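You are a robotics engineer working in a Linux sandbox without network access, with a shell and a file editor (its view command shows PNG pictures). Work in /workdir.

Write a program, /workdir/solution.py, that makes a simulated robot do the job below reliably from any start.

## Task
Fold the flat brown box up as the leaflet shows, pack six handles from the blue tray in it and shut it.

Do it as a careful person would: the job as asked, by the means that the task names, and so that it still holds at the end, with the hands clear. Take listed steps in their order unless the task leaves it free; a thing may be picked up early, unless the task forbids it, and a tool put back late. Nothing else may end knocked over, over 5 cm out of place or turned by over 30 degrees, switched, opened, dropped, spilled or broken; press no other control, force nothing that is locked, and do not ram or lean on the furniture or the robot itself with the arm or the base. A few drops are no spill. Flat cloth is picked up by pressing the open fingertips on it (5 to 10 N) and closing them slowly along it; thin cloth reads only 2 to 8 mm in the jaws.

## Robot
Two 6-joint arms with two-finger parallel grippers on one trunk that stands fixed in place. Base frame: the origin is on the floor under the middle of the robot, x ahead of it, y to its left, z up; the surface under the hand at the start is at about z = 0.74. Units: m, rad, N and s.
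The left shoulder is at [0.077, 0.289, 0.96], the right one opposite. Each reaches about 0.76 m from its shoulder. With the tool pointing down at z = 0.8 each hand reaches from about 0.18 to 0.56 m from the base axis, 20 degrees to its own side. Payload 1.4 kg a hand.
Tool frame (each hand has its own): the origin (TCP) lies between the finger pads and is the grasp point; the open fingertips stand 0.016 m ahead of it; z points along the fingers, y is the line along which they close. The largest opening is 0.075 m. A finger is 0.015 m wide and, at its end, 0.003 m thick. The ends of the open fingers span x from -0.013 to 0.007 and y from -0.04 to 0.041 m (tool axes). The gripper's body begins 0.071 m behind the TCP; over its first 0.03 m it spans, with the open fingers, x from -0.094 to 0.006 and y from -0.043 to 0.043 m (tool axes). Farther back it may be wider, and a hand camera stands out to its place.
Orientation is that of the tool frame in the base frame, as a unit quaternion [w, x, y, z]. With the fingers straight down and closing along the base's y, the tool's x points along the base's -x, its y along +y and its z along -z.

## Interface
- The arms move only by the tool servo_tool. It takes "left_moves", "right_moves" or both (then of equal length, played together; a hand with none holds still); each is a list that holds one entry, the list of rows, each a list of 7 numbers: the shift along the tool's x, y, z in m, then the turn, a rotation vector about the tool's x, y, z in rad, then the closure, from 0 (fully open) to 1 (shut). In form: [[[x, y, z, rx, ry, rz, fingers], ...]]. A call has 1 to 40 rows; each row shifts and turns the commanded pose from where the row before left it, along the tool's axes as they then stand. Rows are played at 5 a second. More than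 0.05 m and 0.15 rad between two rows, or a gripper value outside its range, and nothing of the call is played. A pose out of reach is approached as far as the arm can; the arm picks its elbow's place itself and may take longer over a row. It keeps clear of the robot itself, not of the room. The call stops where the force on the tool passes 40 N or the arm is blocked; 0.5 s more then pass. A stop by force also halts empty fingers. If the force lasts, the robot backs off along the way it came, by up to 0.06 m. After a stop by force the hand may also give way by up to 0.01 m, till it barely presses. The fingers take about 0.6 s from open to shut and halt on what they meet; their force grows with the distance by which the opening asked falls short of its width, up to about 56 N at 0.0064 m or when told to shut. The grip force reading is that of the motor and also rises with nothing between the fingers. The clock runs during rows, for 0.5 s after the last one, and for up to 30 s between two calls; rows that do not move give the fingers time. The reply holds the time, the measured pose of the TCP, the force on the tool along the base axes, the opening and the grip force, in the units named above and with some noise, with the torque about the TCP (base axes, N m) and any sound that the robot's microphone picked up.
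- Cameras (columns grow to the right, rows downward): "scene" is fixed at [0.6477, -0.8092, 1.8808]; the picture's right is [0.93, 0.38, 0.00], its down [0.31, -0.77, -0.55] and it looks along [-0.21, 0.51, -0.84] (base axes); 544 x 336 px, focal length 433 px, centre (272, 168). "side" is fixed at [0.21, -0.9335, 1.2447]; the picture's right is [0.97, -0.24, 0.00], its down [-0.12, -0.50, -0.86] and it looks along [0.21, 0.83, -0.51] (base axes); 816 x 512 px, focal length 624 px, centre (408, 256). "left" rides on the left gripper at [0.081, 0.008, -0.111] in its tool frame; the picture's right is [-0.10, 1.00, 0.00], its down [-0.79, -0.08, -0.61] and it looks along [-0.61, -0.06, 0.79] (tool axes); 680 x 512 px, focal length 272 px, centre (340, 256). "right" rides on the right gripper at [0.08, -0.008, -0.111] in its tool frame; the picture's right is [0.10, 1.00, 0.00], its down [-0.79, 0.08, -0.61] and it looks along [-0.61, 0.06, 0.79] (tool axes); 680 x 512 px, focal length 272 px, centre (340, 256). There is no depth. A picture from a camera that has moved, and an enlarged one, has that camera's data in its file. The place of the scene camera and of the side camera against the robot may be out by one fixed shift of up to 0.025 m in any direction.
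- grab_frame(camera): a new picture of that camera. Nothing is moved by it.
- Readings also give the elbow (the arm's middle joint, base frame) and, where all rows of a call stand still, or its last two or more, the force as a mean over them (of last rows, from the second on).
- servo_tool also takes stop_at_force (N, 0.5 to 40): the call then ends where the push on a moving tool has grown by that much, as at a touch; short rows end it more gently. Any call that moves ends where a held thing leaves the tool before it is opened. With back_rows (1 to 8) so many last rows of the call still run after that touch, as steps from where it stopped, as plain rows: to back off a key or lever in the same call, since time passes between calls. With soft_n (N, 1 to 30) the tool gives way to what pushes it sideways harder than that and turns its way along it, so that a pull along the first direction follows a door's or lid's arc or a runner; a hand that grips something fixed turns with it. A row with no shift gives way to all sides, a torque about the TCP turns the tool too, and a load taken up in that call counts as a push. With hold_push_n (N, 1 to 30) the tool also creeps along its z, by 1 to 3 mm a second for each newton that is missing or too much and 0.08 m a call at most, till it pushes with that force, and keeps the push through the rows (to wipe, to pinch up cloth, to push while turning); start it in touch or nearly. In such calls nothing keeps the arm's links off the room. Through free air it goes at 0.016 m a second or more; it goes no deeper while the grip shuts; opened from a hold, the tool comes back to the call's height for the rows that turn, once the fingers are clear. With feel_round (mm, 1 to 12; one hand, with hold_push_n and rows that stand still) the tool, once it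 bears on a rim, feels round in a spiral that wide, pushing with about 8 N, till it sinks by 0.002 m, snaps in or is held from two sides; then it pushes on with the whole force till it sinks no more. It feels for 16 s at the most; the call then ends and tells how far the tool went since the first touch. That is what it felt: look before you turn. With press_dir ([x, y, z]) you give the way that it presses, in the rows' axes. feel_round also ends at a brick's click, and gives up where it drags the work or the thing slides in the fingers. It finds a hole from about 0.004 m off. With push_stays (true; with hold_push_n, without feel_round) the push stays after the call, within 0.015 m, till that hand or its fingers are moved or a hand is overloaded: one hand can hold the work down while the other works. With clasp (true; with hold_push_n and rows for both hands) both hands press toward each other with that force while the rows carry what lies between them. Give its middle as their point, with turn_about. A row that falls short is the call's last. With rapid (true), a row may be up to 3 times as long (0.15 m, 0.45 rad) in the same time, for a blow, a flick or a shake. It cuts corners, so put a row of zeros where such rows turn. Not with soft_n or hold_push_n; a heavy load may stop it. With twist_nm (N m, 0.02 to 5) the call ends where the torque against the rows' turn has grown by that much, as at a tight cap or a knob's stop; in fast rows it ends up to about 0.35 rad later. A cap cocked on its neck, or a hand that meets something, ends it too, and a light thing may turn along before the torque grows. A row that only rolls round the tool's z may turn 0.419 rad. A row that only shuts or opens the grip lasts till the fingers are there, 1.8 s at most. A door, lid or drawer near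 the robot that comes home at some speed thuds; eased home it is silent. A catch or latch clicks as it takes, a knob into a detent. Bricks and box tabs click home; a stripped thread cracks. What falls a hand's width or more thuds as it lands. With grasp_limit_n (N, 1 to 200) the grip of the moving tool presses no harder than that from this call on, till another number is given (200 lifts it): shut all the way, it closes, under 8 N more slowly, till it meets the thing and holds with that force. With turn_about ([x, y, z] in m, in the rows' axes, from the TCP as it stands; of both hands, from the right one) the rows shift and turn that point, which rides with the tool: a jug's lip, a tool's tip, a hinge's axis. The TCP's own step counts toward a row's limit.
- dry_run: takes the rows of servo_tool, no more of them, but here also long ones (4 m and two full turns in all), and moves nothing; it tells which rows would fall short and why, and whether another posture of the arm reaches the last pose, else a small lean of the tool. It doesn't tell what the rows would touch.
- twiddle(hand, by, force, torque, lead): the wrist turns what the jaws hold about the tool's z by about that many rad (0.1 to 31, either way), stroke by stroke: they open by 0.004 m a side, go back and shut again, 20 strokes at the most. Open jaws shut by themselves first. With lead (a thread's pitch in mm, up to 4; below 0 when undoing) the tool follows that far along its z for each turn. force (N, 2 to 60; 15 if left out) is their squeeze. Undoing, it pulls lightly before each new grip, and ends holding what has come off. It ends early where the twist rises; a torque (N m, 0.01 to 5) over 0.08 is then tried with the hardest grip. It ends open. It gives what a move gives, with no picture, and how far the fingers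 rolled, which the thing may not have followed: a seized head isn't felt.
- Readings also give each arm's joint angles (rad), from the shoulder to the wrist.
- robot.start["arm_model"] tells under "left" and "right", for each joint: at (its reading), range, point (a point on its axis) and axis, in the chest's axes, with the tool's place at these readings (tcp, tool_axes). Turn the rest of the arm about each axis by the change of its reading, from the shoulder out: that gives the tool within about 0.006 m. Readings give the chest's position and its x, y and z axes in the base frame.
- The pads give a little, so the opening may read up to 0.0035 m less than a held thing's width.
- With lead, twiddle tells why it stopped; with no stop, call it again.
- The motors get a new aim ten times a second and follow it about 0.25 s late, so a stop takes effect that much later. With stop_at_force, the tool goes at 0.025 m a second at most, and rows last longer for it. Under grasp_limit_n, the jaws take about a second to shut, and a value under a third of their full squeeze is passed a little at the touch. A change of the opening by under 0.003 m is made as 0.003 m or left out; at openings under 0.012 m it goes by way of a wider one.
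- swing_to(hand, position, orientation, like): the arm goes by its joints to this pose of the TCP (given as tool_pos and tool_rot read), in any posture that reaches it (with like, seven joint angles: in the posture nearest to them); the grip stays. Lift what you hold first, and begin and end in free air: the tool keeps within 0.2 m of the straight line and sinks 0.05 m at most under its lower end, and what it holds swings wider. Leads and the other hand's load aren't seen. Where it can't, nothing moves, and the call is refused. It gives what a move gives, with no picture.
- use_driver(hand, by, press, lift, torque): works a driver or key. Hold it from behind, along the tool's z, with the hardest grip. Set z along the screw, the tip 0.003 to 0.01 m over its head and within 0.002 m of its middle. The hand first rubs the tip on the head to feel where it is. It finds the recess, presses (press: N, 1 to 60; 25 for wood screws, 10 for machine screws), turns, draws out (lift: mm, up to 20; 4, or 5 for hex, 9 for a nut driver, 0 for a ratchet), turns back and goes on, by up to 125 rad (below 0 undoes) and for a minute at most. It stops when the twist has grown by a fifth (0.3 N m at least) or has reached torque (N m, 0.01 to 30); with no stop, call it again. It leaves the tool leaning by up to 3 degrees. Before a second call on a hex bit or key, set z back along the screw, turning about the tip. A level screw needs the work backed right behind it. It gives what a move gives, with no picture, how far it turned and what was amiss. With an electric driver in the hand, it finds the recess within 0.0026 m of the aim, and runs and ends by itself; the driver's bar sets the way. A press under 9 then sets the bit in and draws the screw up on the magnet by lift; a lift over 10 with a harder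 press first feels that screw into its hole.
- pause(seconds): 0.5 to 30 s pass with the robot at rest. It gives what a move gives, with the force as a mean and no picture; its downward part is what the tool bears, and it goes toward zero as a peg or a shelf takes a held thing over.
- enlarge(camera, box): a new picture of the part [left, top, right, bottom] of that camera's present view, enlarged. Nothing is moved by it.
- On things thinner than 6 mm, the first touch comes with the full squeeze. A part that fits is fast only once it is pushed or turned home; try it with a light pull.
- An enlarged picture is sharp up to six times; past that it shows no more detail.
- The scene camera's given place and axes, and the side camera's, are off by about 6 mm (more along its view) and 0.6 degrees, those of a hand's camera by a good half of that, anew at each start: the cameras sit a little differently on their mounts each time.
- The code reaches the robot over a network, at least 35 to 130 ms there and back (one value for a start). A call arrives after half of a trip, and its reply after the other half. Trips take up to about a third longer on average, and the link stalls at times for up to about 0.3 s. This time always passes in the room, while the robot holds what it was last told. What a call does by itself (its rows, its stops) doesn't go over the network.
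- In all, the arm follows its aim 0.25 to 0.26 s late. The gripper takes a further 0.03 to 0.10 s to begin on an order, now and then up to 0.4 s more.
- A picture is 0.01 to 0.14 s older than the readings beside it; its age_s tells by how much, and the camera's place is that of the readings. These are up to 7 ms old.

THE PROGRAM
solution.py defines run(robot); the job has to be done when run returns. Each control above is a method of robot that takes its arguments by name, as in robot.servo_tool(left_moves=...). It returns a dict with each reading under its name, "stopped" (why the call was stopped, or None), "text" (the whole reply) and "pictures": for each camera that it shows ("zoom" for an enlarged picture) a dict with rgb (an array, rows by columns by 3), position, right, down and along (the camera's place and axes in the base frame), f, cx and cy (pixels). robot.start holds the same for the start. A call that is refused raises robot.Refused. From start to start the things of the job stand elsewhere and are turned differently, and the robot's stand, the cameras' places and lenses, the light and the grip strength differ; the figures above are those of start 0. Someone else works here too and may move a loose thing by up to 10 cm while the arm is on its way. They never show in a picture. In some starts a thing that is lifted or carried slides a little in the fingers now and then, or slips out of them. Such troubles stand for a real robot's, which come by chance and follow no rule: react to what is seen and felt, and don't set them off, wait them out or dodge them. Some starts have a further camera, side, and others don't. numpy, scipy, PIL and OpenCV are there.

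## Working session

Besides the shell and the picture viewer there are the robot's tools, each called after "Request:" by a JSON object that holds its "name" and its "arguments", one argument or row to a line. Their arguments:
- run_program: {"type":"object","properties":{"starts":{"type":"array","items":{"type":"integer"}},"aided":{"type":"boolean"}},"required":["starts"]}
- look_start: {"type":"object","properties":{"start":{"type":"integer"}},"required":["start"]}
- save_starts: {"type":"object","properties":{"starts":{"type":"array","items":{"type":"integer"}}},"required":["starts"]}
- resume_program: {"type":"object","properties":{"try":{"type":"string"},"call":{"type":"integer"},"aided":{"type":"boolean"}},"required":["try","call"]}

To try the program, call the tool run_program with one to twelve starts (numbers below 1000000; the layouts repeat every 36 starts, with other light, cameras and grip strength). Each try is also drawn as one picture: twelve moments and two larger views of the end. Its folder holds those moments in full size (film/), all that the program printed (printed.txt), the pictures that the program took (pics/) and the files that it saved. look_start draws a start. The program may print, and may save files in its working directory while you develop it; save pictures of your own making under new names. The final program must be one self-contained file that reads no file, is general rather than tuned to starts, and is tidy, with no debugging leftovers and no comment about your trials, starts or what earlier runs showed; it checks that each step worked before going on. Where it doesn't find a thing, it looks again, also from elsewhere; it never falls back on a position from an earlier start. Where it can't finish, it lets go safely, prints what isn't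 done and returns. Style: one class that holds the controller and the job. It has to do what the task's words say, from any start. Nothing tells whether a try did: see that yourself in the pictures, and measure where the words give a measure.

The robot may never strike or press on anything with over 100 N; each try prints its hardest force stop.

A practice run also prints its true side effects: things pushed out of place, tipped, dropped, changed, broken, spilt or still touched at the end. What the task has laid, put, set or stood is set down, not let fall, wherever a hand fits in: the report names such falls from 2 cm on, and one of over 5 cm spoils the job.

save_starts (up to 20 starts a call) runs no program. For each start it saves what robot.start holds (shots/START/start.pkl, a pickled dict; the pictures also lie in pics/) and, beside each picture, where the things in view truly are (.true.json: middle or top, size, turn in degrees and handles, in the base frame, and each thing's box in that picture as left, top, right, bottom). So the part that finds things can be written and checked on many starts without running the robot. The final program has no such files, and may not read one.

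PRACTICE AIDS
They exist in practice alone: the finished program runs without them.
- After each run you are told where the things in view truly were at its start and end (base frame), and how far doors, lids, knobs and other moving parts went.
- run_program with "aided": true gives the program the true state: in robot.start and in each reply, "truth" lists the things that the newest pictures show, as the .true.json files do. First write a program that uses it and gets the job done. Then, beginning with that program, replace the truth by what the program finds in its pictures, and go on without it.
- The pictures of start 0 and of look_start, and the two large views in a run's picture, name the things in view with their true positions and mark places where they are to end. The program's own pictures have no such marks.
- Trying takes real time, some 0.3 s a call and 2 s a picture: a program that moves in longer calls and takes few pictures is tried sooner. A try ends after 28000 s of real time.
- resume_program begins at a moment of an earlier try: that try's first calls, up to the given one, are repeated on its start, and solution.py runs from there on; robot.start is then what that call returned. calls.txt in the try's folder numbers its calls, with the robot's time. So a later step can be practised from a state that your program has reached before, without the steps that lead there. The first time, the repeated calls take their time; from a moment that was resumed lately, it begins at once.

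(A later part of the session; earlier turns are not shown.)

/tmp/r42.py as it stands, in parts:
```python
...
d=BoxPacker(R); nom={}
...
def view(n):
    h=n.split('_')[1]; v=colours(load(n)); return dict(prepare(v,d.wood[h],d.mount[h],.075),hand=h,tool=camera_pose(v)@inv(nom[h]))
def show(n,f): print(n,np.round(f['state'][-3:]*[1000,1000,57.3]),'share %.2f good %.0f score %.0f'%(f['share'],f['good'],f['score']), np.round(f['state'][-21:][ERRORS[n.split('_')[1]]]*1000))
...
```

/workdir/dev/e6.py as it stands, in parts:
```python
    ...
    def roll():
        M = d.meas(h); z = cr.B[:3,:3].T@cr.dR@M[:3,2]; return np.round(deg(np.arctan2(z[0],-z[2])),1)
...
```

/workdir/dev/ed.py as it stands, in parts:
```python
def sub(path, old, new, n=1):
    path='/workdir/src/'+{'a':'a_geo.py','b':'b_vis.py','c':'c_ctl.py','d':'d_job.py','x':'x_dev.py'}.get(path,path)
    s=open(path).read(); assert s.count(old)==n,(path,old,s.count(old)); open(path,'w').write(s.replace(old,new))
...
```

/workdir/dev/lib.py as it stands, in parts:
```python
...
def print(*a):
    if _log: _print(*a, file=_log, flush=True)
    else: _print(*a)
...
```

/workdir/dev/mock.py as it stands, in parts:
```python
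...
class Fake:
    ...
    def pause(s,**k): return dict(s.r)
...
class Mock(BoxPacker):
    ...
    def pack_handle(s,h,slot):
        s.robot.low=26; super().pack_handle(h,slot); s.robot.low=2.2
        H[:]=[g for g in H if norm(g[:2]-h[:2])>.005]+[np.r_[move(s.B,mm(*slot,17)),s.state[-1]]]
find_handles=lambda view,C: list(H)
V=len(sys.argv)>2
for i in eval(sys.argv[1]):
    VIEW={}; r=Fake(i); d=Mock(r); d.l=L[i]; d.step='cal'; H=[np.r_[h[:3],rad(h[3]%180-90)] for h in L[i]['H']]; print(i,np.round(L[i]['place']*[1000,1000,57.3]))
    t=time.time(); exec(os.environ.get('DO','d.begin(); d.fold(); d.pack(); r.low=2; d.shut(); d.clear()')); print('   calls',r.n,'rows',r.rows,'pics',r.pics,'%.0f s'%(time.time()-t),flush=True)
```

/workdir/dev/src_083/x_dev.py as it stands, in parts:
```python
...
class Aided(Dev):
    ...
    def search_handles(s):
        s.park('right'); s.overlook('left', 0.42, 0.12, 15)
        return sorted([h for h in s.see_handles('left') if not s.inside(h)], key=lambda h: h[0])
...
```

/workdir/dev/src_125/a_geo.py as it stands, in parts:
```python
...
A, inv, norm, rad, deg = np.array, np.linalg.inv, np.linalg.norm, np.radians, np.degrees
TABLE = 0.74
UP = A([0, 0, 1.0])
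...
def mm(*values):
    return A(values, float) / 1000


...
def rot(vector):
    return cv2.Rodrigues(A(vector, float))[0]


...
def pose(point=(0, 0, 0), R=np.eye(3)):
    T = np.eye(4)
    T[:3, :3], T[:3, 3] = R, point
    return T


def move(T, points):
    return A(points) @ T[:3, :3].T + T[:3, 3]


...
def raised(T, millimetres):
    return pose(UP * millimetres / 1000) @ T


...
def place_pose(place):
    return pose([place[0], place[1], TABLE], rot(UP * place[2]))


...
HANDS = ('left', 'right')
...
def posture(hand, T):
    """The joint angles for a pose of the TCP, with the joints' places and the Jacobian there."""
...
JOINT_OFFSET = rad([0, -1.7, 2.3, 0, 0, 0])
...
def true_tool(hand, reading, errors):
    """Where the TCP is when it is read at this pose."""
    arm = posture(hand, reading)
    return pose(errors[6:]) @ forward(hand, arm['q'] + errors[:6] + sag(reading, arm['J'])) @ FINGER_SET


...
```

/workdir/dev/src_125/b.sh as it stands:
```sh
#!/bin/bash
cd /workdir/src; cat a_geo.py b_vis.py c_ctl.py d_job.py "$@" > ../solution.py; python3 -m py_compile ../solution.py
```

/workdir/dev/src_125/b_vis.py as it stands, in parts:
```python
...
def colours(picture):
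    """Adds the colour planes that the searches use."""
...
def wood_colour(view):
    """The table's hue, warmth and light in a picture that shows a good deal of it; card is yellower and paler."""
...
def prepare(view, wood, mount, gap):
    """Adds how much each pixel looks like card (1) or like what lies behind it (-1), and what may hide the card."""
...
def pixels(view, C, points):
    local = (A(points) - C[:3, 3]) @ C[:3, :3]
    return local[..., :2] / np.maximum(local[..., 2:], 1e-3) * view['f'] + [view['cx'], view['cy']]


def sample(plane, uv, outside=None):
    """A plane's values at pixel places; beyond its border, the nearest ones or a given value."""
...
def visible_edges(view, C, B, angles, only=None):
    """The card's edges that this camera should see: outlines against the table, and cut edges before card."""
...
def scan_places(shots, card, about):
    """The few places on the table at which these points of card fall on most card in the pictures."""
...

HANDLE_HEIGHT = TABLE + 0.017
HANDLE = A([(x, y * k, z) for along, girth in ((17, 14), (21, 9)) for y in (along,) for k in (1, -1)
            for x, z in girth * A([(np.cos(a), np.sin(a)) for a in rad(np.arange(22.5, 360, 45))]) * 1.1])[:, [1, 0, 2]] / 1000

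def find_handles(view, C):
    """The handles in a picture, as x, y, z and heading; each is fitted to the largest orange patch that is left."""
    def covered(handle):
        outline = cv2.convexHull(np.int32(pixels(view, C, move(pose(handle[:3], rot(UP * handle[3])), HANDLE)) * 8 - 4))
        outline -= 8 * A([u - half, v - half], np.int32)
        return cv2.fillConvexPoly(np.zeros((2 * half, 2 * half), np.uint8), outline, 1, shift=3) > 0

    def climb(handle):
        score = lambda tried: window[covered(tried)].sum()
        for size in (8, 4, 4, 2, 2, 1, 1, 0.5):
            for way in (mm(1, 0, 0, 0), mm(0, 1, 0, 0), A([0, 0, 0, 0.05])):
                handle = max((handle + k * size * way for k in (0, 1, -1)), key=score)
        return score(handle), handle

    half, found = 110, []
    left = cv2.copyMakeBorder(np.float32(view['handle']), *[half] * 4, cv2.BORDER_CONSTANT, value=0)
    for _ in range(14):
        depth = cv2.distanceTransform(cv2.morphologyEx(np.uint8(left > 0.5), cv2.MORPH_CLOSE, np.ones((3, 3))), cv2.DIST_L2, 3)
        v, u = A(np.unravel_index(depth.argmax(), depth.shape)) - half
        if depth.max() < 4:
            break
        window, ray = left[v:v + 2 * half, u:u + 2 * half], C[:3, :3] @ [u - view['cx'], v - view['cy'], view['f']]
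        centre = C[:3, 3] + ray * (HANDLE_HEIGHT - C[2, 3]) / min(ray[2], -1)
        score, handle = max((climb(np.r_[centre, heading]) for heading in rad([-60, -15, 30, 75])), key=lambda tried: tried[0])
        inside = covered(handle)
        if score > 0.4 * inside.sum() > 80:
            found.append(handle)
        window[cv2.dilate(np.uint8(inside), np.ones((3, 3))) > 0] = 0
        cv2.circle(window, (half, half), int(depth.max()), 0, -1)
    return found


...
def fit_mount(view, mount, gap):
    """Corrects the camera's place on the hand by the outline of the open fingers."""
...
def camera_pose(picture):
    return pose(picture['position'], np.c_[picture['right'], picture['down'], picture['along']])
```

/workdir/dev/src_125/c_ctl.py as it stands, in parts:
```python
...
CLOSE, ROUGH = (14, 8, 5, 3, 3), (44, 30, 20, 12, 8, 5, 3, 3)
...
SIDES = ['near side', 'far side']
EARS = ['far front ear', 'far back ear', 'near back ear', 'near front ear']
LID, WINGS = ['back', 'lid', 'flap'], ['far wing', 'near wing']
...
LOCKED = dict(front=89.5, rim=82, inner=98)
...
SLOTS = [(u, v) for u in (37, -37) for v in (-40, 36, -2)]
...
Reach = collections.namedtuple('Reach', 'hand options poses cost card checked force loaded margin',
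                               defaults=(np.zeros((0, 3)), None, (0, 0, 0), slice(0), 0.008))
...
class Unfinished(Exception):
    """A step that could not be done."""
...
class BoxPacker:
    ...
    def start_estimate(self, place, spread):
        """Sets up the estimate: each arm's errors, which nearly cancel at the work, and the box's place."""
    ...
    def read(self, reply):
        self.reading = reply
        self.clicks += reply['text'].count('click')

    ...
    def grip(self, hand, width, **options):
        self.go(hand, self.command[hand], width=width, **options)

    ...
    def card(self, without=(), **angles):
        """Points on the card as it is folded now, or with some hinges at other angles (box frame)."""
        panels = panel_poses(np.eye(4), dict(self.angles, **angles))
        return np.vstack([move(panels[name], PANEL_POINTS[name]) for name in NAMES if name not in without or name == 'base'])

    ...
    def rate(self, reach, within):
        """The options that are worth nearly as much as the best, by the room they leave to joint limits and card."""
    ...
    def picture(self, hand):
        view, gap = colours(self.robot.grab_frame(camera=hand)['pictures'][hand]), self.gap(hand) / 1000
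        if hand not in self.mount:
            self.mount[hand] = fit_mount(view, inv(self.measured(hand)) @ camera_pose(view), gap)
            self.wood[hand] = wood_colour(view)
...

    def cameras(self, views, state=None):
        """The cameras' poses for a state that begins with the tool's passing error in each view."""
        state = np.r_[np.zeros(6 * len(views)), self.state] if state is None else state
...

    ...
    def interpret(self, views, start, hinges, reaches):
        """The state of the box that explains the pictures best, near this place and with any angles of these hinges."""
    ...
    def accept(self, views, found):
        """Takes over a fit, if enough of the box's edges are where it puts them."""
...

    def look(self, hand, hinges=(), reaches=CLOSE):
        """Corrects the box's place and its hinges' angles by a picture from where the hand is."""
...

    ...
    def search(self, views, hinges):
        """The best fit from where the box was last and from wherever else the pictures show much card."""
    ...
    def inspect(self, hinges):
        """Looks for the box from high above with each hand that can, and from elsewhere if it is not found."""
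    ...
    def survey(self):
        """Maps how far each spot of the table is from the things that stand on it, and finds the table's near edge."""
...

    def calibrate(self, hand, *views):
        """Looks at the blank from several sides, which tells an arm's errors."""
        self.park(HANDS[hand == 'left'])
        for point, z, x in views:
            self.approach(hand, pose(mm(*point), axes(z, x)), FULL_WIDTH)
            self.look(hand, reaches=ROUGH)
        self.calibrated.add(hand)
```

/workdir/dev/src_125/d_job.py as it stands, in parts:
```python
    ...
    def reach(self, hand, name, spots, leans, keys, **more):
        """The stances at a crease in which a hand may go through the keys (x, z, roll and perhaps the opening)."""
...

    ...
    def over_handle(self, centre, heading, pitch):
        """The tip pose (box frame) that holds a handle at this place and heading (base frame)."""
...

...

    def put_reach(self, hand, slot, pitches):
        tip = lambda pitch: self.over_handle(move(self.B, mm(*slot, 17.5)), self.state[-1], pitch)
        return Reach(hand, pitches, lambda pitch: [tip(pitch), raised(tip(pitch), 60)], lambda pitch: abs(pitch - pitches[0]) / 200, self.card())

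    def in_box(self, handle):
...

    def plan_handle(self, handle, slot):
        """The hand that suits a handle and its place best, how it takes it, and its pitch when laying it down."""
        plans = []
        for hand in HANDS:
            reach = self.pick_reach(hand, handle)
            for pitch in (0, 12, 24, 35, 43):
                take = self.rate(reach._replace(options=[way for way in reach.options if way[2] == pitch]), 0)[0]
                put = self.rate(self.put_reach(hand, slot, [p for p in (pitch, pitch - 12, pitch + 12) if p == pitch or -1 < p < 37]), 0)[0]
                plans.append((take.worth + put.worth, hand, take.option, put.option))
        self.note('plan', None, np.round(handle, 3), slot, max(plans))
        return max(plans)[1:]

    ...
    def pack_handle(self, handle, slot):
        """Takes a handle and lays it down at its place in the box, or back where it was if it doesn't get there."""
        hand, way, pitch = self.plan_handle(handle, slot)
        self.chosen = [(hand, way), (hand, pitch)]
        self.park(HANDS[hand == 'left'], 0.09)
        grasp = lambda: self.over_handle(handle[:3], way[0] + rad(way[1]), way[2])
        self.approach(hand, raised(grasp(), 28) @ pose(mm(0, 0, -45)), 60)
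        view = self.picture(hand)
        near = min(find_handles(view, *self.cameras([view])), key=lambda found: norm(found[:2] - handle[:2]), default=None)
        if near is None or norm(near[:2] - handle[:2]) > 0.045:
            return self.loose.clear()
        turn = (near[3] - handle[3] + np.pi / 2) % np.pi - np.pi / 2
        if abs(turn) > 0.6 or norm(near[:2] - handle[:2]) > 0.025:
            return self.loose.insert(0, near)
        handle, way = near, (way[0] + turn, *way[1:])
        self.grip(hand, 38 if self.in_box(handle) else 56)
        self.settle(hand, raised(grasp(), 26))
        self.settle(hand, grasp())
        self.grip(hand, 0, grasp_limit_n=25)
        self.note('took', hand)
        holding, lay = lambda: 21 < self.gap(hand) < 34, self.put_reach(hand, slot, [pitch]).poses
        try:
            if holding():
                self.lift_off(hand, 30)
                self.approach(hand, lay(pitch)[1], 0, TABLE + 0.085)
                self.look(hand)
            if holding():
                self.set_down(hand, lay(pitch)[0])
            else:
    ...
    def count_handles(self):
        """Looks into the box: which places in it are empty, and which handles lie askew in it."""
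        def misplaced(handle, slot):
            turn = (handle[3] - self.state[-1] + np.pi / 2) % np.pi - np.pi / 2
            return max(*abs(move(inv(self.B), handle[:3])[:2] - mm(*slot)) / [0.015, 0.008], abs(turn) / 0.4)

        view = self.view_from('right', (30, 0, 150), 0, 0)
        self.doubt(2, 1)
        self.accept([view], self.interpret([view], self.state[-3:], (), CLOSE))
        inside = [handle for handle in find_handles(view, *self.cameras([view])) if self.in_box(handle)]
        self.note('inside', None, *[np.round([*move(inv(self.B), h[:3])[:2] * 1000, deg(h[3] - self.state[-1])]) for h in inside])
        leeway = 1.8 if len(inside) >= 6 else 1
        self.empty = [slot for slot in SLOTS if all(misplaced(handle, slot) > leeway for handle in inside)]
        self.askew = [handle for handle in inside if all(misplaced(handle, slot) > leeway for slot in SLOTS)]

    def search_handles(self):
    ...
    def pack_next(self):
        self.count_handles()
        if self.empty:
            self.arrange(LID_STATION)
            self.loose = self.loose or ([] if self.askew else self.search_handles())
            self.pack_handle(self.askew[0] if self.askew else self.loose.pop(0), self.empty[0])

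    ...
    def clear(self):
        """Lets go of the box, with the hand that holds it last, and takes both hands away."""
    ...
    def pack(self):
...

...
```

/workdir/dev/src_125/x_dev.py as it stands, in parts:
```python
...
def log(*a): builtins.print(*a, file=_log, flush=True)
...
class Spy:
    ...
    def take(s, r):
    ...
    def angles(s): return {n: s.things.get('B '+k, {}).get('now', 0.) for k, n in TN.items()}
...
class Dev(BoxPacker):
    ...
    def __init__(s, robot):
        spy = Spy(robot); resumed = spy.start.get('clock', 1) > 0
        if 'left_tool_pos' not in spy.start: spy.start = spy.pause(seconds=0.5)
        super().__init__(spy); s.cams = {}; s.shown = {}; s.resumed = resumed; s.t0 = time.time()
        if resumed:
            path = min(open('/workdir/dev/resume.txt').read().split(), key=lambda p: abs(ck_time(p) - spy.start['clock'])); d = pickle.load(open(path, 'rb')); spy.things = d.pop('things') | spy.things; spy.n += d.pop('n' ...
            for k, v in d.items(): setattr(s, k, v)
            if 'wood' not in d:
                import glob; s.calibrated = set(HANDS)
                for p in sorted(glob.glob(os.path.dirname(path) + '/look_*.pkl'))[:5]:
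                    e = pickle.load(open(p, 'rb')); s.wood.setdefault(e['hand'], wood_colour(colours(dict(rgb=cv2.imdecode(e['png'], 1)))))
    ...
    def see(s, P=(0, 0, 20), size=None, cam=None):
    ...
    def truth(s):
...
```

View /tmp/m.png

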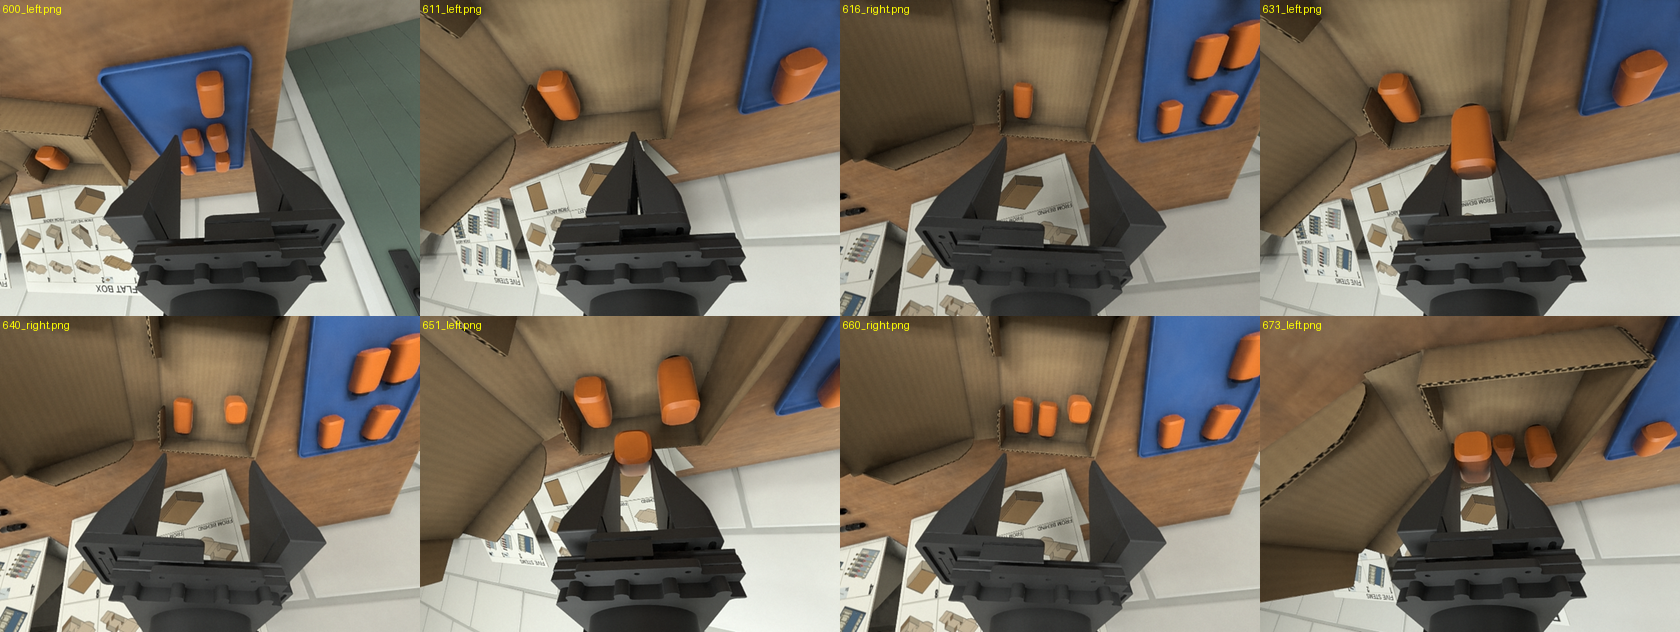

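```bash
cd /workdir; sed -i '/^im=vs/,$d' /tmp/r42.py; cat >> /tmp/r42.py <<'E'
import time
for n in ('015_left','023_left','031_left'):
    vs=[view(n)]
    for R_ in (ROUGH,(70,56)+ROUGH,ROUGH[:3]*2+ROUGH[3:]):
        t=time.time(); f=d.interpret(vs,d.state[-3:].copy(),(),R_); show(n,f)
    f=d.search(vs,[]); show(n,f); print('scan',[np.round(p*[1e3,1e3,57]) for p in scan_places(list(zip(vs,d.cameras(vs))),d.card(),d.state[-1])])
vs=[view('015_left')]; f=d.interpret(vs,d.state[-3:].copy(),(),ROUGH); im=vs[0]['rgb'][...,::-1].copy()
for st,col in ((None,(255,0,0)),(f['state'],(0,0,255))):
    e,_=visible_edges(vs[0],d.cameras(vs,st)[0],place_pose((d.state if st is None else st)[-3:]),d.angles)
    for u in e['uv']: cv2.circle(im,tuple(int(a) for a in u),2,col,-1)
cv2.imwrite('/tmp/o.png',im)
E
cat > /tmp/a.py <<'E'
import sys,json,pickle,glob,os
exec(''.join(open('/workdir/src/'+f).read() for f in ('a_geo.py','b_vis.py')))
def load(p):
    j=json.load(open(p[:-3]+'json')); j={k:A(v) if isinstance(v,list) else v for k,v in j.items()}
    return dict(j,rgb=cv2.imread(p)[...,::-1].copy())
S=pickle.load(open('/workdir/shots/6/start.pkl','rb'))
nom={h:inv(pose(S[h+'_tool_pos'],Rotation.from_quat(np.roll(S[h+'_tool_rot'],-1)).as_matrix()))@camera_pose(S['pictures'][h]) for h in ('left','right')}
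for r in sorted(glob.glob('/workdir/runs/125_*')+glob.glob('/workdir/runs/118_*')):
    out=[]; M={}; W={}
    for p in sorted(glob.glob(r+'/pics/*t.png'))[75:]:
        h=p[:-4].split('_')[-1]; j=json.load(open(p[:-3]+'json')); T=camera_pose({k:A(v) for k,v in j.items()})@inv(nom[h])
        if not .79<T[2,3]<.84: continue
        if h not in M: v=colours(load(r+'/pics/000_%s.png'%h)); M[h]=fit_mount(v,nom[h],.075); W[h]=wood_colour(v)
        v=prepare(colours(load(p)),W[h],M[h],.027)
        win=cv2.fillConvexPoly(np.zeros(v['handle'].shape,np.uint8),cv2.convexHull(np.int32(pixels(v,M[h],mm(*itertools.product((-20,25),(-15,15),(-45,0)))))),1)
        m=cv2.morphologyEx(np.uint8(v['handle']>0.5),cv2.MORPH_CLOSE,np.ones((3,3)))*win
        dp=cv2.distanceTransform(m,cv2.DIST_L2,3).max()*272/v['f']
        if dp>20: out.append('%s%s:%.0f/%.1f/p%.0f'%(os.path.basename(p)[:3],h[0],m.sum()*(272/v['f'])**2/100,dp,deg(np.arccos(-T[2,2]))))
    print(r[-8:],*out,flush=True)
E
export OMP_NUM_THREADS=1; timeout 60 python3 /tmp/a.py > /tmp/a.txt 2>&1 & python3 /tmp/r42.py; wait; cat /tmp/a.txt; grep -n "def rate" -A42 src/c_ctl.py; grep -n "def choose(" -A14 src/c_ctl.py
```

```text
right [ 3.2 -3.7  0.4 -0.   0.2  0.2] [ 3.2 -3.6  0.5 -0.   0.2  0.2]
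left [-5.5 -3.4  1.6  0.1  0.2 -0. ] [-5.5 -3.5  1.8  0.1  0.2 -0. ]
003_right [ 479. -171.   19.] share 0.96 good 126 score 189 [ -0. -28.  41.  26.  -3.  -5.  16.   4.  -4.]
006_right [ 477. -170.   20.] share 0.95 good 112 score 437 [  0. -34.  41.  30.  -2. -11.  16.   4.  -4.]
008_right [ 477. -170.   20.] share 0.97 good 102 score 359 [ -0. -35.  38.  33.  -1. -13.  16.   4.  -5.]
011_right [ 476. -170.   20.] share 0.95 good 107 score 358 [ -0. -36.  39.  35.  -1. -13.  16.   4.  -5.]
015_left [ 475. -167.   20.] share 0.42 good 61 score 211 [ -1. -26.  41.  46.  48.  14.  17. -42.  11.]
015_left [ 475. -167.   20.] share 0.42 good 61 score 211 [ -1. -26.  41.  46.  48.  14.  17. -42.  11.]
015_left [ 476. -169.   20.] share 0.96 good 133 score 331 [   0.  -33.   36. -105.  -18.    2.  -16.    7.    1.]
015_left [ 475. -167.   20.] share 0.40 good 58 score 211 [ -1. -26.  41.  53.  43.  11.  20. -42.  12.]
015_left [ 475. -167.   20.] share 0.42 good 61 score 211 [ -1. -26.  41.  46.  48.  14.  17. -42.  11.]
scan [array([ 440., -168.,  -22.]), array([ 416., -168.,  -10.]), array([ 440., -144.,  -10.])]
023_left [ 475. -167.   20.] share 0.41 good 60 score 208 [ -1. -26.  41.  41.  58.  19.  14. -43.  11.]
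023_left [ 476. -169.   20.] share 0.97 good 133 score 330 [   0.  -33.   36. -105.  -19.    2.  -16.    7.    1.]
023_left [ 475. -167.   20.] share 0.40 good 59 score 208 [ -1. -26.  41.  42.  56.  18.  15. -43.  11.]
023_left [ 475. -167.   20.] share 0.41 good 60 score 208 [ -1. -26.  41.  41.  58.  19.  14. -43.  11.]
scan [array([ 440., -144.,  -10.]), array([ 440., -168.,  -22.]), array([ 404., -180.,  -22.])]
031_left [ 475. -167.   20.] share 0.39 good 57 score 209 [ -1. -26.  41.  45.  48.  13.  17. -41.  11.]
031_left [ 476. -169.   20.] share 0.97 good 134 score 331 [   0.  -33.   36. -106.  -19.    1.  -16.    7.    1.]
031_left [ 475. -167.   20.] share 0.40 good 60 score 209 [ -1. -26.  41.  43.  52.  15.  16. -41.  11.]
031_left [ 475. -167.   20.] share 0.39 good 57 score 209 [ -1. -26.  41.  45.  48.  13.  17. -41.  11.]
scan [array([ 440., -168.,  -22.]), array([ 416., -156.,  -10.]), array([ 308., -108.,   62.])]
_start20 553l:28/22.4/p26 592l:29/22.9/p25 612l:39/24.8/p13 635l:41/24.8/p14
_start21
_start22 554l:25/21.7/p24 579l:32/22.9/p13 600l:26/21.0/p25
_start23 508l:25/22.9/p35 549l:23/21.8/p35
_start24 590r:33/22.9/p10
_start25 681l:34/23.3/p13 699l:26/20.3/p25
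_start26 562l:25/20.9/p25 582l:37/23.9/p13 607l:30/22.4/p25
_start27 584l:25/22.9/p34 602l:24/22.9/p35 622l:25/22.9/p34 664l:26/21.9/p34 684l:25/20.0/p34
_start28 658l:27/21.0/p26 679l:30/21.8/p25 699l:28/20.7/p26
_start29 539r:35/23.9/p11 603l:24/20.0/p26 628l:39/23.7/p15 666l:35/22.9/p27
_start30 561r:44/24.8/p2 596l:33/22.9/p13 619l:35/22.9/p14
_start31 695r:38/23.9/p2
start147 670r:39/22.9/p5 752l:27/20.5/p24
_start36 548r:37/22.9/p4 570l:24/22.4/p35 590r:36/22.9/p4
_start42
_start44 546r:35/22.9/p14 567l:23/21.9/p35 587l:24/22.9/p35
_start45 535l:24/21.4/p28 575l:25/20.5/p26 597l:25/20.0/p27 618l:26/20.1/p27
_start48 630l:26/21.0/p24 652l:29/22.9/p24 673l:28/21.5/p24
_start50
_start55 552l:28/24.3/p38 621l:35/20.7/p15
_start68 610l:22/20.0/p22
_start69
_start77 578l:23/20.5/p27 641l:32/22.4/p15 665l:33/22.9/p15
_start79 694r:43/22.9/p12 748r:44/22.9/p12 848r:31/21.9/p12
274:    def rate(self, reach, within):
275-        """The options that are worth nearly as much as the best, by the room they leave to joint limits and card."""
276-        hand, card, rated, choices = reach.hand, self.card_balls(reach.card), [], []
277-        force = self.B[:3, :3] @ reach.force
278-        for option in reach.options:
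279-            tips = A(reach.poses(option))
280-            room = self.room(hand, self.B @ tips)
281-            rated.append((min(room, 0.25) + min(room - 0.08, 0) * 5 - reach.cost(option)
282-                          - 0.12 * self.shunned[hand, option], option, tips, room))
283-        for worth, option, tips, room in sorted(rated, key=lambda entry: -entry[0]):
284-            if choices and worth < max(choice.worth for choice in choices) - within:
285-                break
286-            tools = self.B @ tips @ inv(TIP)
287-            commands = [self.aim(hand, tip) for tip in tips] + [self.aim(hand, tip, reach.force) for tip in tips[reach.loaded]]
288-            real, balls = (A([arm_balls(hand, T) for T in poses]) for poses in (tools, commands))
289-            free = min(clearance(real[:reach.checked], card) - reach.margin,
290-                       min(body_clearance(balls[:len(tips)]), self.room_on_table(real)) - 0.008)
291-            share = min([1] + [give(posture(hand, T), force, [0, 0, -0.016])[1] for T in tools[reach.loaded]])
292-            choices.append(Choice(worth + min(free, 0) * 25 + min(free + 0.005, 0) * 50 + share - 1, option, balls, room, free, share))
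293-        return sorted(choices, key=lambda choice: -choice.worth)
294-
295-    def cramped(self, reaches):
296-        """Whether even the best way to do one of these leaves a hand too little room."""
297-        return any(best.free < -0.012 or best.room < 0.08 for best in (self.rate(reach, 0)[0] for reach in reaches))
298-
299-    def choose(self, reach):
300-        best = self.rate(reach, 0)[0]
301-        self.note('choose', reach.hand, best.option, 'room %.2f free %.0f' % (best.room, best.free * 1000))
302-        self.chosen = [(reach.hand, best.option)]
303-        return best.option
304-
305-    def choose_both(self, first, second, cost=lambda one, two: 0):
306-        """The best options for two hands that work together and have to keep clear of each other."""
307-        pairs = [(one.worth + two.worth - cost(one.option, two.option), one, two)
308-                 for one, two in itertools.product(self.rate(first, 0.4), self.rate(second, 0.4))]
309-        best = (-np.inf,)
310-        for worth, one, two in sorted(pairs, key=lambda pair: -pair[0]):
311-            if worth > best[0]:
312-                free = arm_clearance(one.balls, two.balls)
313-                best = max(best, (worth + min(free - 0.025, 0) * 10 + min(free - 0.01, 0) * 20, one, two, free), key=lambda pair: pair[0])
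314-        self.best = best
315-        for reach, choice in zip((first, second), best[1:]):
316-            self.note('choose', reach.hand, choice.option, 'room %.2f free %.0f apart %.0f share %.2f' % (choice.room, choice.free * 1000, best[3] * 1000, choice.share))
299:    def choose(self, reach):
300-        best = self.rate(reach, 0)[0]
301-        self.note('choose', reach.hand, best.option, 'room %.2f free %.0f' % (best.room, best.free * 1000))
302-        self.chosen = [(reach.hand, best.option)]
303-        return best.option
304-
305-    def choose_both(self, first, second, cost=lambda one, two: 0):
306-        """The best options for two hands that work together and have to keep clear of each other."""
307-        pairs = [(one.worth + two.worth - cost(one.option, two.option), one, two)
308-                 for one, two in itertools.product(self.rate(first, 0.4), self.rate(second, 0.4))]
309-        best = (-np.inf,)
310-        for worth, one, two in sorted(pairs, key=lambda pair: -pair[0]):
311-            if worth > best[0]:
312-                free = arm_clearance(one.balls, two.balls)
313-                best = max(best, (worth + min(free - 0.025, 0) * 10 + min(free - 0.01, 0) * 20, one, two, free), key=lambda pair: pair[0])
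```

View /tmp/o.png

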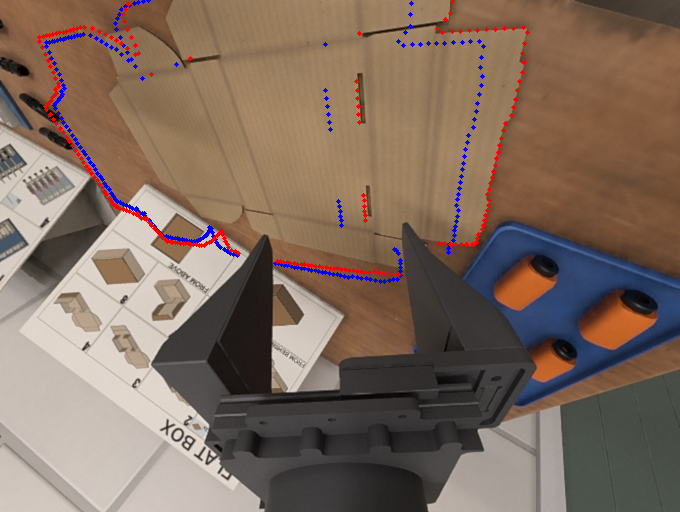

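```bash
cd /workdir; python3 - <<'E'
s=open('/tmp/a.py').read()
a=s.index("        v=prepare("); b=s.index("    print(r[-8:]")
s=s[:a]+'''        v=colours(load(p))
        m=np.uint8((v['warmth']>W[h][1]+0.1)&(v['light']>W[h][2]-1.2)); m=cv2.morphologyEx(m,cv2.MORPH_CLOSE,np.ones((3,3)))
        D=cv2.distanceTransform(m,cv2.DIST_L2,5)*272/v['f']
        P=mm(*itertools.product((-8,0,8,16),(-2,0,2),np.arange(-40,1,4)))
        dp=sample(D,pixels(v,M[h],P)).max()
        line=pixels(v,M[h],mm(*[(0,0,z) for z in range(-10,-90,-1)])); on=sample(m,line,0)>0
        if dp>20 and on[0]: out.append('%s%s:%.0f/%d/p%.0f'%(os.path.basename(p)[:3],h[0],dp,10+np.argmin(on),deg(np.arccos(-T[2,2]))))
'''+s[b:]
s=s.replace(".79<T[2,3]<.84",".78<T[2,3]<.85").replace("sorted(glob.glob('/workdir/runs/125_*')+glob.glob('/workdir/runs/118_*'))","sorted(glob.glob('/workdir/runs/%s_*'%sys.argv[1]))")
open('/tmp/a.py','w').write(s)
import sys; sys.path.insert(0,'/workdir/dev')
from ed import *
sub('c', """            self.look(hand, reaches=ROUGH)
        self.calibrated.add(hand)""", """            views, fits = [self.picture(hand)], []
            for wider in ((), (70, 56), (110, 88, 70, 56)):
                if all(found['share'] < 0.85 for found in fits):
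                    fits.append(self.interpret(views, self.state[-3:], (), wider + ROUGH))
            self.accept(views, max(fits, key=lambda found: found['score']))
        self.calibrated.add(hand)""")
sub('c', "def calibrate(self, hand, *views):", "def calibrate(self, hand, *vantages):")
sub('c', "for point, z, x in views:", "for point, z, x in vantages:")
E
export OMP_NUM_THREADS=1; timeout 60 python3 /tmp/a.py 118 > /tmp/a.txt 2>&1 & python3 /tmp/a.py 125; wait; cat /tmp/a.txt; grep -n "def sample" -A8 src/b_vis.py; grep -n "def approach" -A22 src/c_ctl.py; grep -n "def settle" -A18 src/c_ctl.py
```

```text
start147 670r:27/25/p5 752l:20/18/p24
_start36 548r:25/27/p4 590r:25/22/p4
_start42
_start44 546r:23/22/p14
_start45 535l:21/20/p28 575l:21/20/p26 597l:20/17/p27
_start48 630l:20/13/p24 652l:24/14/p24 673l:20/16/p24
_start50
_start55 621l:21/18/p15
_start68 610l:20/16/p22
_start69
_start77 641l:24/23/p15 665l:25/22/p15
_start79 631l:32/14/p28 694r:28/30/p12 748r:29/40/p12 848r:22/18/p12
_start20 553l:21/16/p26 592l:20/17/p25 612l:27/21/p13 635l:28/22/p14
_start21
_start22 554l:21/18/p24 579l:24/21/p13 600l:21/19/p25
_start23
_start24 590r:26/24/p10
_start25 681l:27/22/p13
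_start26 582l:27/20/p13
_start27
_start28 658l:21/19/p26 679l:21/16/p25 699l:20/18/p26
_start29 539r:26/22/p11 559l:20/16/p27 628l:27/23/p15 666l:25/23/p27
_start30 561r:29/27/p2 596l:26/23/p13 619l:26/21/p14
_start31 695r:27/24/p2
160:def sample(plane, uv, outside=None):
161-    """A plane's values at pixel places; beyond its border, the nearest ones or a given value."""
162-    border = dict(borderMode=cv2.BORDER_REPLICATE) if outside is None else dict(borderValue=outside)
163-    if not uv.size:
164-        return np.zeros(uv.shape[:-1])
165-    places = np.float32(np.clip(uv, -1e4, 1e4) - 0.5).reshape(-1, uv.shape[-2], 2)
166-    plane = plane.view(np.uint8) if plane.dtype == bool else plane
167-    return cv2.remap(plane, places, None, cv2.INTER_LINEAR, **border).reshape(uv.shape[:-1])
168-
214:    def approach(self, hand, tip, width, height=TRAVEL_HEIGHT):
215-        self.trim[hand], self.extra[hand] = np.zeros(6), np.zeros(3)
216-        self.travel(hand, self.toward(hand, tip), width, height)
217-
218-    def settle(self, hand, tip):
219-        """Goes to a pose in free air and takes out what the joints' friction leaves of the way."""
220-        self.go(hand, *self.glide(hand, self.aim(hand, tip)))
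221-        for _ in range(2):
222-            miss = difference(tip, self.tip(hand))
223-            if norm(miss[:2]) < 0.0012 and abs(miss[2]) < 0.003 and norm(miss[3:]) < rad(0.6):
224-                break
225-            wanted = posture(hand, self.aim(hand, tip))['q'] - self.trim[hand]
226-            self.trim[hand] += np.clip(0.7 * (wanted - posture(hand, self.measured(hand))['q']), -0.05, 0.05)
227-            self.go(hand, self.aim(hand, tip), rest=1)
228-
229-    def follow(self, hand, tip, at, width, force, limit=4, through=None, **options):
230-        """One step against springy card: pushes at a point, and learns how much more force the next step needs."""
231-        self.play(hand, [(self.aim(hand, tip, force + self.extra[hand], at if through is None else through), width)] * 2, **options)
232-        T = self.B @ tip @ inv(TIP)
233-        J = posture(hand, T)['J']
234-        J = self.B[:3, :3].T @ (J[:3] + cross(J[3:].T, move(self.B, at) - T[:3, 3]).T)
235-        miss = at - move(self.tip(hand) @ inv(tip), at)
236-        self.note('follow', hand, np.round(force + self.extra[hand], 1), np.round(miss * 1000))
218:    def settle(self, hand, tip):
219-        """Goes to a pose in free air and takes out what the joints' friction leaves of the way."""
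220-        self.go(hand, *self.glide(hand, self.aim(hand, tip)))
221-        for _ in range(2):
222-            miss = difference(tip, self.tip(hand))
223-            if norm(miss[:2]) < 0.0012 and abs(miss[2]) < 0.003 and norm(miss[3:]) < rad(0.6):
224-                break
225-            wanted = posture(hand, self.aim(hand, tip))['q'] - self.trim[hand]
226-            self.trim[hand] += np.clip(0.7 * (wanted - posture(hand, self.measured(hand))['q']), -0.05, 0.05)
227-            self.go(hand, self.aim(hand, tip), rest=1)
228-
229-    def follow(self, hand, tip, at, width, force, limit=4, through=None, **options):
230-        """One step against springy card: pushes at a point, and learns how much more force the next step needs."""
231-        self.play(hand, [(self.aim(hand, tip, force + self.extra[hand], at if through is None else through), width)] * 2, **options)
232-        T = self.B @ tip @ inv(TIP)
233-        J = posture(hand, T)['J']
234-        J = self.B[:3, :3].T @ (J[:3] + cross(J[3:].T, move(self.B, at) - T[:3, 3]).T)
235-        miss = at - move(self.tip(hand) @ inv(tip), at)
236-        self.note('follow', hand, np.round(force + self.extra[hand], 1), np.round(miss * 1000))
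```

```bash
cd /workdir; python3 - <<'E'
import sys; sys.path.insert(0,'/workdir/dev')
from ed import *
sub('b', "HANDLE_HEIGHT = TABLE + 0.017\n", "LYING, STANDING = TABLE + 0.017, TABLE + 0.037  # how high the middle of a handle's orange part is\n")
sub('b', '''def find_handles(view, C):
    """The handles in a picture, as x, y, z and heading; each is fitted to the largest orange patch that is left."""
    def covered(handle):
        outline = cv2.convexHull(np.int32(pixels(view, C, move(pose(handle[:3], rot(UP * handle[3])), HANDLE)) * 8 - 4))
''', '''def find_handles(view, C, heights=(LYING,)):
    """The handles in a picture, as x, y, z and heading; each is fitted to the largest orange patch that is left."""
    def covered(handle):
        shape = HANDLE[:, ::-1] if handle[2] == STANDING else HANDLE
        outline = cv2.convexHull(np.int32(pixels(view, C, move(pose(handle[:3], rot(UP * handle[3])), shape)) * 8 - 4))
''')
sub('b', '''        centre = C[:3, 3] + ray * (HANDLE_HEIGHT - C[2, 3]) / min(ray[2], -1)
        score, handle = max((climb(np.r_[centre, heading]) for heading in rad([-60, -15, 30, 75])), key=lambda tried: tried[0])
''', '''        fits = [climb(np.r_[C[:2, 3] + ray[:2] * (z - C[2, 3]) / min(ray[2], -1), z, heading])
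                for z in heights for heading in rad([-60, -15, 30, 75])]
        score, handle = max(fits, key=lambda tried: tried[0] * (1 - 0.05 * (tried[1][2] == STANDING)))
        if DBG is not None and len(heights) > 1 and score > 200: DBG.append(max(f[0] for f in fits[4:]) / max(f[0] for f in fits[:4]))
''')
sub('d', '''    def put_reach(self, hand, slot, pitches):
        tip = lambda pitch: self.over_handle(move(self.B, mm(*slot, 17.5)), self.state[-1], pitch)
        return Reach(hand, pitches, lambda pitch: [tip(pitch), raised(tip(pitch), 60)], lambda pitch: abs(pitch - pitches[0]) / 200, self.card())
''', '''    def put_reach(self, hand, handle, slot, taken):
        """The pitches for setting down a handle taken at this pitch; one that stands on end is tilted so that it lies down."""
        def tip(pitch):
            place = mm(slot[0] + (pitch - taken) / 2, slot[1], 37) if standing else mm(*slot, 17.5)
            return self.over_handle(move(self.B, place), self.state[-1], pitch)

        standing = handle[2] == STANDING
        pitches = [taken + tilt for tilt in ((-35, 35) if standing else (0, -12, 12)) if not tilt or -1 < taken + tilt < 37]
        return Reach(hand, pitches, lambda pitch: [tip(pitch), raised(tip(pitch), 60)], lambda pitch: abs(pitch - taken) / 200, self.card())
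''')
sub('d', '''                take = self.rate(reach._replace(options=[way for way in reach.options if way[2] == pitch]), 0)[0]
                put = self.rate(self.put_reach(hand, slot, [p for p in (pitch, pitch - 12, pitch + 12) if p == pitch or -1 < p < 37]), 0)[0]
                plans.append((take.worth + put.worth, hand, take.option, put.option))
''', '''                take = self.rate(reach._replace(options=[way for way in reach.options if way[2] == pitch]), 0)[0]
                puts = self.rate(self.put_reach(hand, handle, slot, pitch), 0)
                plans += [(take.worth + put.worth, hand, take.option, put.option) for put in puts[:1]]
''')
sub('d', '''        near = min(find_handles(view, *self.cameras([view])), key=lambda found: norm(found[:2] - handle[:2]), default=None)
''', '''        seen = find_handles(view, *self.cameras([view]), [handle[2]])
        near = min(seen, key=lambda found: norm(found[:2] - handle[:2]), default=None)
''')
sub('d', '''        turn = (near[3] - handle[3] + np.pi / 2) % np.pi - np.pi / 2
        if abs(turn) > 0.6 or norm(near[:2] - handle[:2]) > 0.025:
''', '''        turn = 0 if handle[2] == STANDING else (near[3] - handle[3] + np.pi / 2) % np.pi - np.pi / 2
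        if abs(turn) > 0.6 or norm(near[:2] - handle[:2]) > 0.025:
''')
sub('d', "self.put_reach(hand, slot, [pitch]).poses", "self.put_reach(hand, handle, slot, way[2]).poses")
sub('d', "self.grip(hand, 38 if self.in_box(handle) else 56)", "self.grip(hand, 56 if not self.in_box(handle) else 38 if handle[2] == LYING else 48)")
sub('d', '''which handles lie askew in it."""
        def misplaced(handle, slot):
''', '''which handles lie askew or stand on end in it."""
        def misplaced(handle, slot):
''')
sub('d', "/ [0.015, 0.008], abs(turn) / 0.4)", "/ [0.015, 0.008], abs(turn) / 0.4, 2 * (handle[2] == STANDING))")
sub('d', "inside = [handle for handle in find_handles(view, *self.cameras([view])) if self.in_box(handle)]", "inside = [handle for handle in find_handles(view, *self.cameras([view]), (LYING, STANDING)) if self.in_box(handle)]")
sub('d', '''        self.askew = [handle for handle in inside if all(misplaced(handle, slot) > leeway for slot in SLOTS)]
''', '''        self.askew = [np.r_[handle[:3], handle[3] if handle[2] == LYING else self.state[-1]] for handle in inside
                      if all(misplaced(handle, slot) > leeway for slot in SLOTS)]
''')
sub('d', '''            self.loose = self.loose or ([] if self.askew else self.search_handles())
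''', '''            outside = [handle for handle in self.loose if not self.in_box(handle)]
            self.loose = outside or ([] if self.askew else self.search_handles())
''')
E
grep -n HANDLE_HEIGHT src/[a-d]*.py src/x_dev.py
cat > /tmp/a.py <<'E'
import sys,json,pickle,glob,os
exec(''.join(open('/workdir/src/'+f).read() for f in ('a_geo.py','b_vis.py')))
def load(p):
    j=json.load(open(p[:-3]+'json')); j={k:A(v) if isinstance(v,list) else v for k,v in j.items()}
    return dict(j,rgb=cv2.imread(p)[...,::-1].copy())
S=pickle.load(open('/workdir/shots/6/start.pkl','rb')); h='right'
nom=inv(pose(S[h+'_tool_pos'],Rotation.from_quat(np.roll(S[h+'_tool_rot'],-1)).as_matrix()))@camera_pose(S['pictures'][h])
for r in sys.argv[1:]:
    v=colours(load(r+'/pics/000_right.png')); M=fit_mount(v,nom,.075); W=wood_colour(v); ps=[]
    for p in sorted(glob.glob(r+'/pics/*right.png'))[45:]:
        j=json.load(open(p[:-3]+'json')); T=camera_pose({k:A(v) for k,v in j.items()})@inv(nom)
        if .87<T[2,3]<.93 and -T[2,2]>.99 and T[0,3]>.38: ps.append((p,T))
    for p,T in (ps[3:9] if '79' in r else ps[-1:]):
        DBG=[]; v=prepare(colours(load(p)),W,M,.075); C=true_tool(h,T,np.r_[JOINT_OFFSET,-posture(h,T)['J'][:3]@JOINT_OFFSET])@M
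        f=find_handles(v,C,(LYING,STANDING)); print(r[-8:],os.path.basename(p)[:3],np.round(DBG,2),[int(x[2]==STANDING) for x in f],flush=True)
E
export OMP_NUM_THREADS=1; timeout 50 python3 /tmp/a.py runs/118_* > /tmp/a.txt 2>&1 & timeout 50 python3 /tmp/a.py runs/125_start79 runs/125_start{147,36,44,45,48,50,55,68,69,77}; wait; cat /tmp/a.txt
```

```text
_start79 597 [1.07 0.43 0.59 0.81 0.56 0.88] [1, 0, 0, 0, 0]
_start79 616 [1.08 0.45 0.57 0.61 0.81 0.84] [1, 0, 0, 0, 0]
_start79 640 [1.08 0.42 1.14 0.55 0.59 0.8  0.94] [1, 0, 1, 0, 0, 0]
_start79 660 [0.73 0.43 1.17 0.8  0.55 0.83] [0, 0, 1, 0, 0, 0]
_start79 680 [0.42 0.69 1.16 0.8  0.56 0.83] [0, 0, 1, 0, 0, 0]
_start79 703 [0.91 0.44 0.69 1.04 0.61 0.89 0.55] [0, 0, 0, 0, 0, 0]
start147 760 [0.7  0.71 0.68 0.8  0.76 0.79] [0, 0, 0, 0, 0, 0]
_start36 665 [0.71 0.68 0.68 0.84 0.8  0.81 0.62] [0, 0, 0, 0, 0, 0]
_start44 676 [0.71 0.71 0.66 0.79 0.85 0.81] [0, 0, 0, 0, 0, 0]
_start45 626 [0.7  0.69 0.72 0.76 0.81 0.77] [0, 0, 0, 0, 0, 0]
_start48 682 [0.7  0.7  0.68 0.8  0.85 0.79] [0, 0, 0, 0, 0, 0]
_start50 741 [0.73 0.72 0.67 0.75 0.79 0.78] [0, 0, 0, 0, 0, 0]
_start55 672 [0.69 0.64 0.71 0.82 0.77 0.8 ] [0, 0, 0, 0, 0, 0]
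_start68 666 [0.7  0.7  0.7  0.77 0.8  0.83] [0, 0, 0, 0, 0, 0]
_start69 782 [0.73 0.73 0.69 0.83 0.79 0.8 ] [0, 0, 0, 0, 0, 0]
_start77 675 [0.7  0.69 0.69 0.8  0.82 0.79] [0, 0, 0, 0, 0, 0]
_start20 643 [0.68 0.71 0.69 0.8  0.77 0.76] [0, 0, 0, 0, 0, 0]
_start21 698 [0.75 0.76 0.69 0.87 0.86 0.79] [0, 0, 0, 0, 0, 0]
_start22 609 [0.75 0.72 0.69 0.82 0.86 0.8 ] [0, 0, 0, 0, 0, 0]
_start23 631 [0.71 0.69 0.68 0.76 0.8  0.84] [0, 0, 0, 0, 0, 0]
_start24 699 [0.69 0.71 0.67 0.79 0.83 0.76] [0, 0, 0, 0, 0, 0]
_start25 707 [0.7  0.72 0.7  0.78 0.84 0.8 ] [0, 0, 0, 0, 0, 0]
_start26 615 [0.7  0.69 0.66 0.81 0.83 0.8 ] [0, 0, 0, 0, 0, 0]
_start27 692 [0.69 0.7  0.67 0.78 0.8  0.75] [0, 0, 0, 0, 0, 0]
_start28 708 [0.69 0.71 0.68 0.78 0.82 0.78] [0, 0, 0, 0, 0, 0]
_start29 674 [0.72 0.7  0.68 0.8  0.82 0.78] [0, 0, 0, 0, 0, 0]
_start30 627 [0.7  0.72 0.67 0.78 0.8  0.76] [0, 0, 0, 0, 0, 0]
_start31 809 [0.72 0.72 0.66 0.76 0.82 0.84] [0, 0, 0, 0, 0, 0]
```

```bash
cd /workdir; python3 - <<'E'
import sys; sys.path.insert(0,'/workdir/dev')
from ed import *
sub('b', '''        score, handle = max(fits, key=lambda tried: tried[0] * (1 - 0.05 * (tried[1][2] == STANDING)))
        if DBG is not None and len(heights) > 1 and score > 200: DBG.append(max(f[0] for f in fits[4:]) / max(f[0] for f in fits[:4]))
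''', '''        score, handle = max(fits, key=lambda tried: tried[0])
''')
E
sed -i 's/find_handles=lambda view,C: list(H)/find_handles=lambda view,C,z=0: list(H)/; s/np.r_\[h\[:3\],rad/np.r_[h[:2],LYING,rad/; s/np.r_\[move(s.B,mm(\*slot,17)),s.state\[-1\]\]/np.r_[move(s.B,mm(*slot,17))[:2],LYING,s.state[-1]]/' dev/mock.py dev/mockf.py
cat > src/e20.py <<'E'
class Dev3(Dev):
    def count_handles(s):
        super().count_handles(); log('   empty', s.empty, 'askew', [np.round(h, 3) for h in s.askew], [np.round([*h['centre'], h['yaw']], 3) for h in s.robot.handles if h['centre'][1] < 0]); s.see(size=0.3)
        if not s.askew and len(s.empty) < 3: raise Unfinished('enough')
class R:
    def __init__(s, r): s.r = r; s.Refused = r.Refused; s.start = dict(r.pause(seconds=0.5), clock=0); s.start['arm_model'] = pickle.load(open('/workdir/shots/7/start.pkl', 'rb'))['arm_model']
    def __getattr__(s, n): return getattr(s.r, n)
@guard
def run(robot):
    d = Dev3(R(robot)); d.quiet = ('planted', 'shut', 'follow', 'eased'); d.dump = False
    d.angles.update(LOCKED); d.angles.update({n: 89 for n in SIDES + EARS}); d.angles.update({n: 87 for n in WINGS}); d.angles.update(back=23, lid=22, flap=55)
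    d.start_estimate(A([.411, -.107, rad(-25)]), [.02, .02, .1]); d.clicks = 2
    try:
        d.inspect(LID); d.calibrated = set(HANDS); d.inspect(LID); d.inspect(LID); d.survey(); d.pack()
    finally:
        d.clear(); d.see(); log('END', d.truth())
E
sed -n 60,79p src/c_ctl.py; grep -n "^LOCKED" src/*.py; bash src/b.sh x_dev.py e20.py
(OMP_NUM_THREADS=1 nice -n 19 python3 dev/mock.py "[7,3]" > /tmp/mock1.txt 2>&1 &)
```

```text
class BoxPacker:
    """Moves the arms, keeps track of the box and does the job step by step."""

    def __init__(self, robot):
        self.robot, self.reading = robot, robot.start
        self.command = {hand: self.measured(hand) for hand in HANDS}
        self.width = {hand: FULL_WIDTH for hand in HANDS}
        self.trim = {hand: np.zeros(6) for hand in HANDS}
        self.local = {hand: np.zeros(6) for hand in HANDS}
        self.angles = {name: 0.0 for name in HINGES}
        self.extra = {hand: np.zeros(3) for hand in HANDS}
        self.mount, self.wood, self.grasp = {}, {}, {}
        self.clicks, self.adrift, self.calibrated = 0, set(), set()
        self.empty, self.askew, self.loose = SLOTS, [], []
        self.holder, self.chosen, self.shunned = 'left', [], collections.Counter()
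        self.free = self.table_edge = None
        self.start_estimate(A([0.43, -0.18, 0]), [0.05, 0.07, 0.25])

src/c_ctl.py:22:LOCKED = dict(front=89.5, rim=82, inner=98)
```

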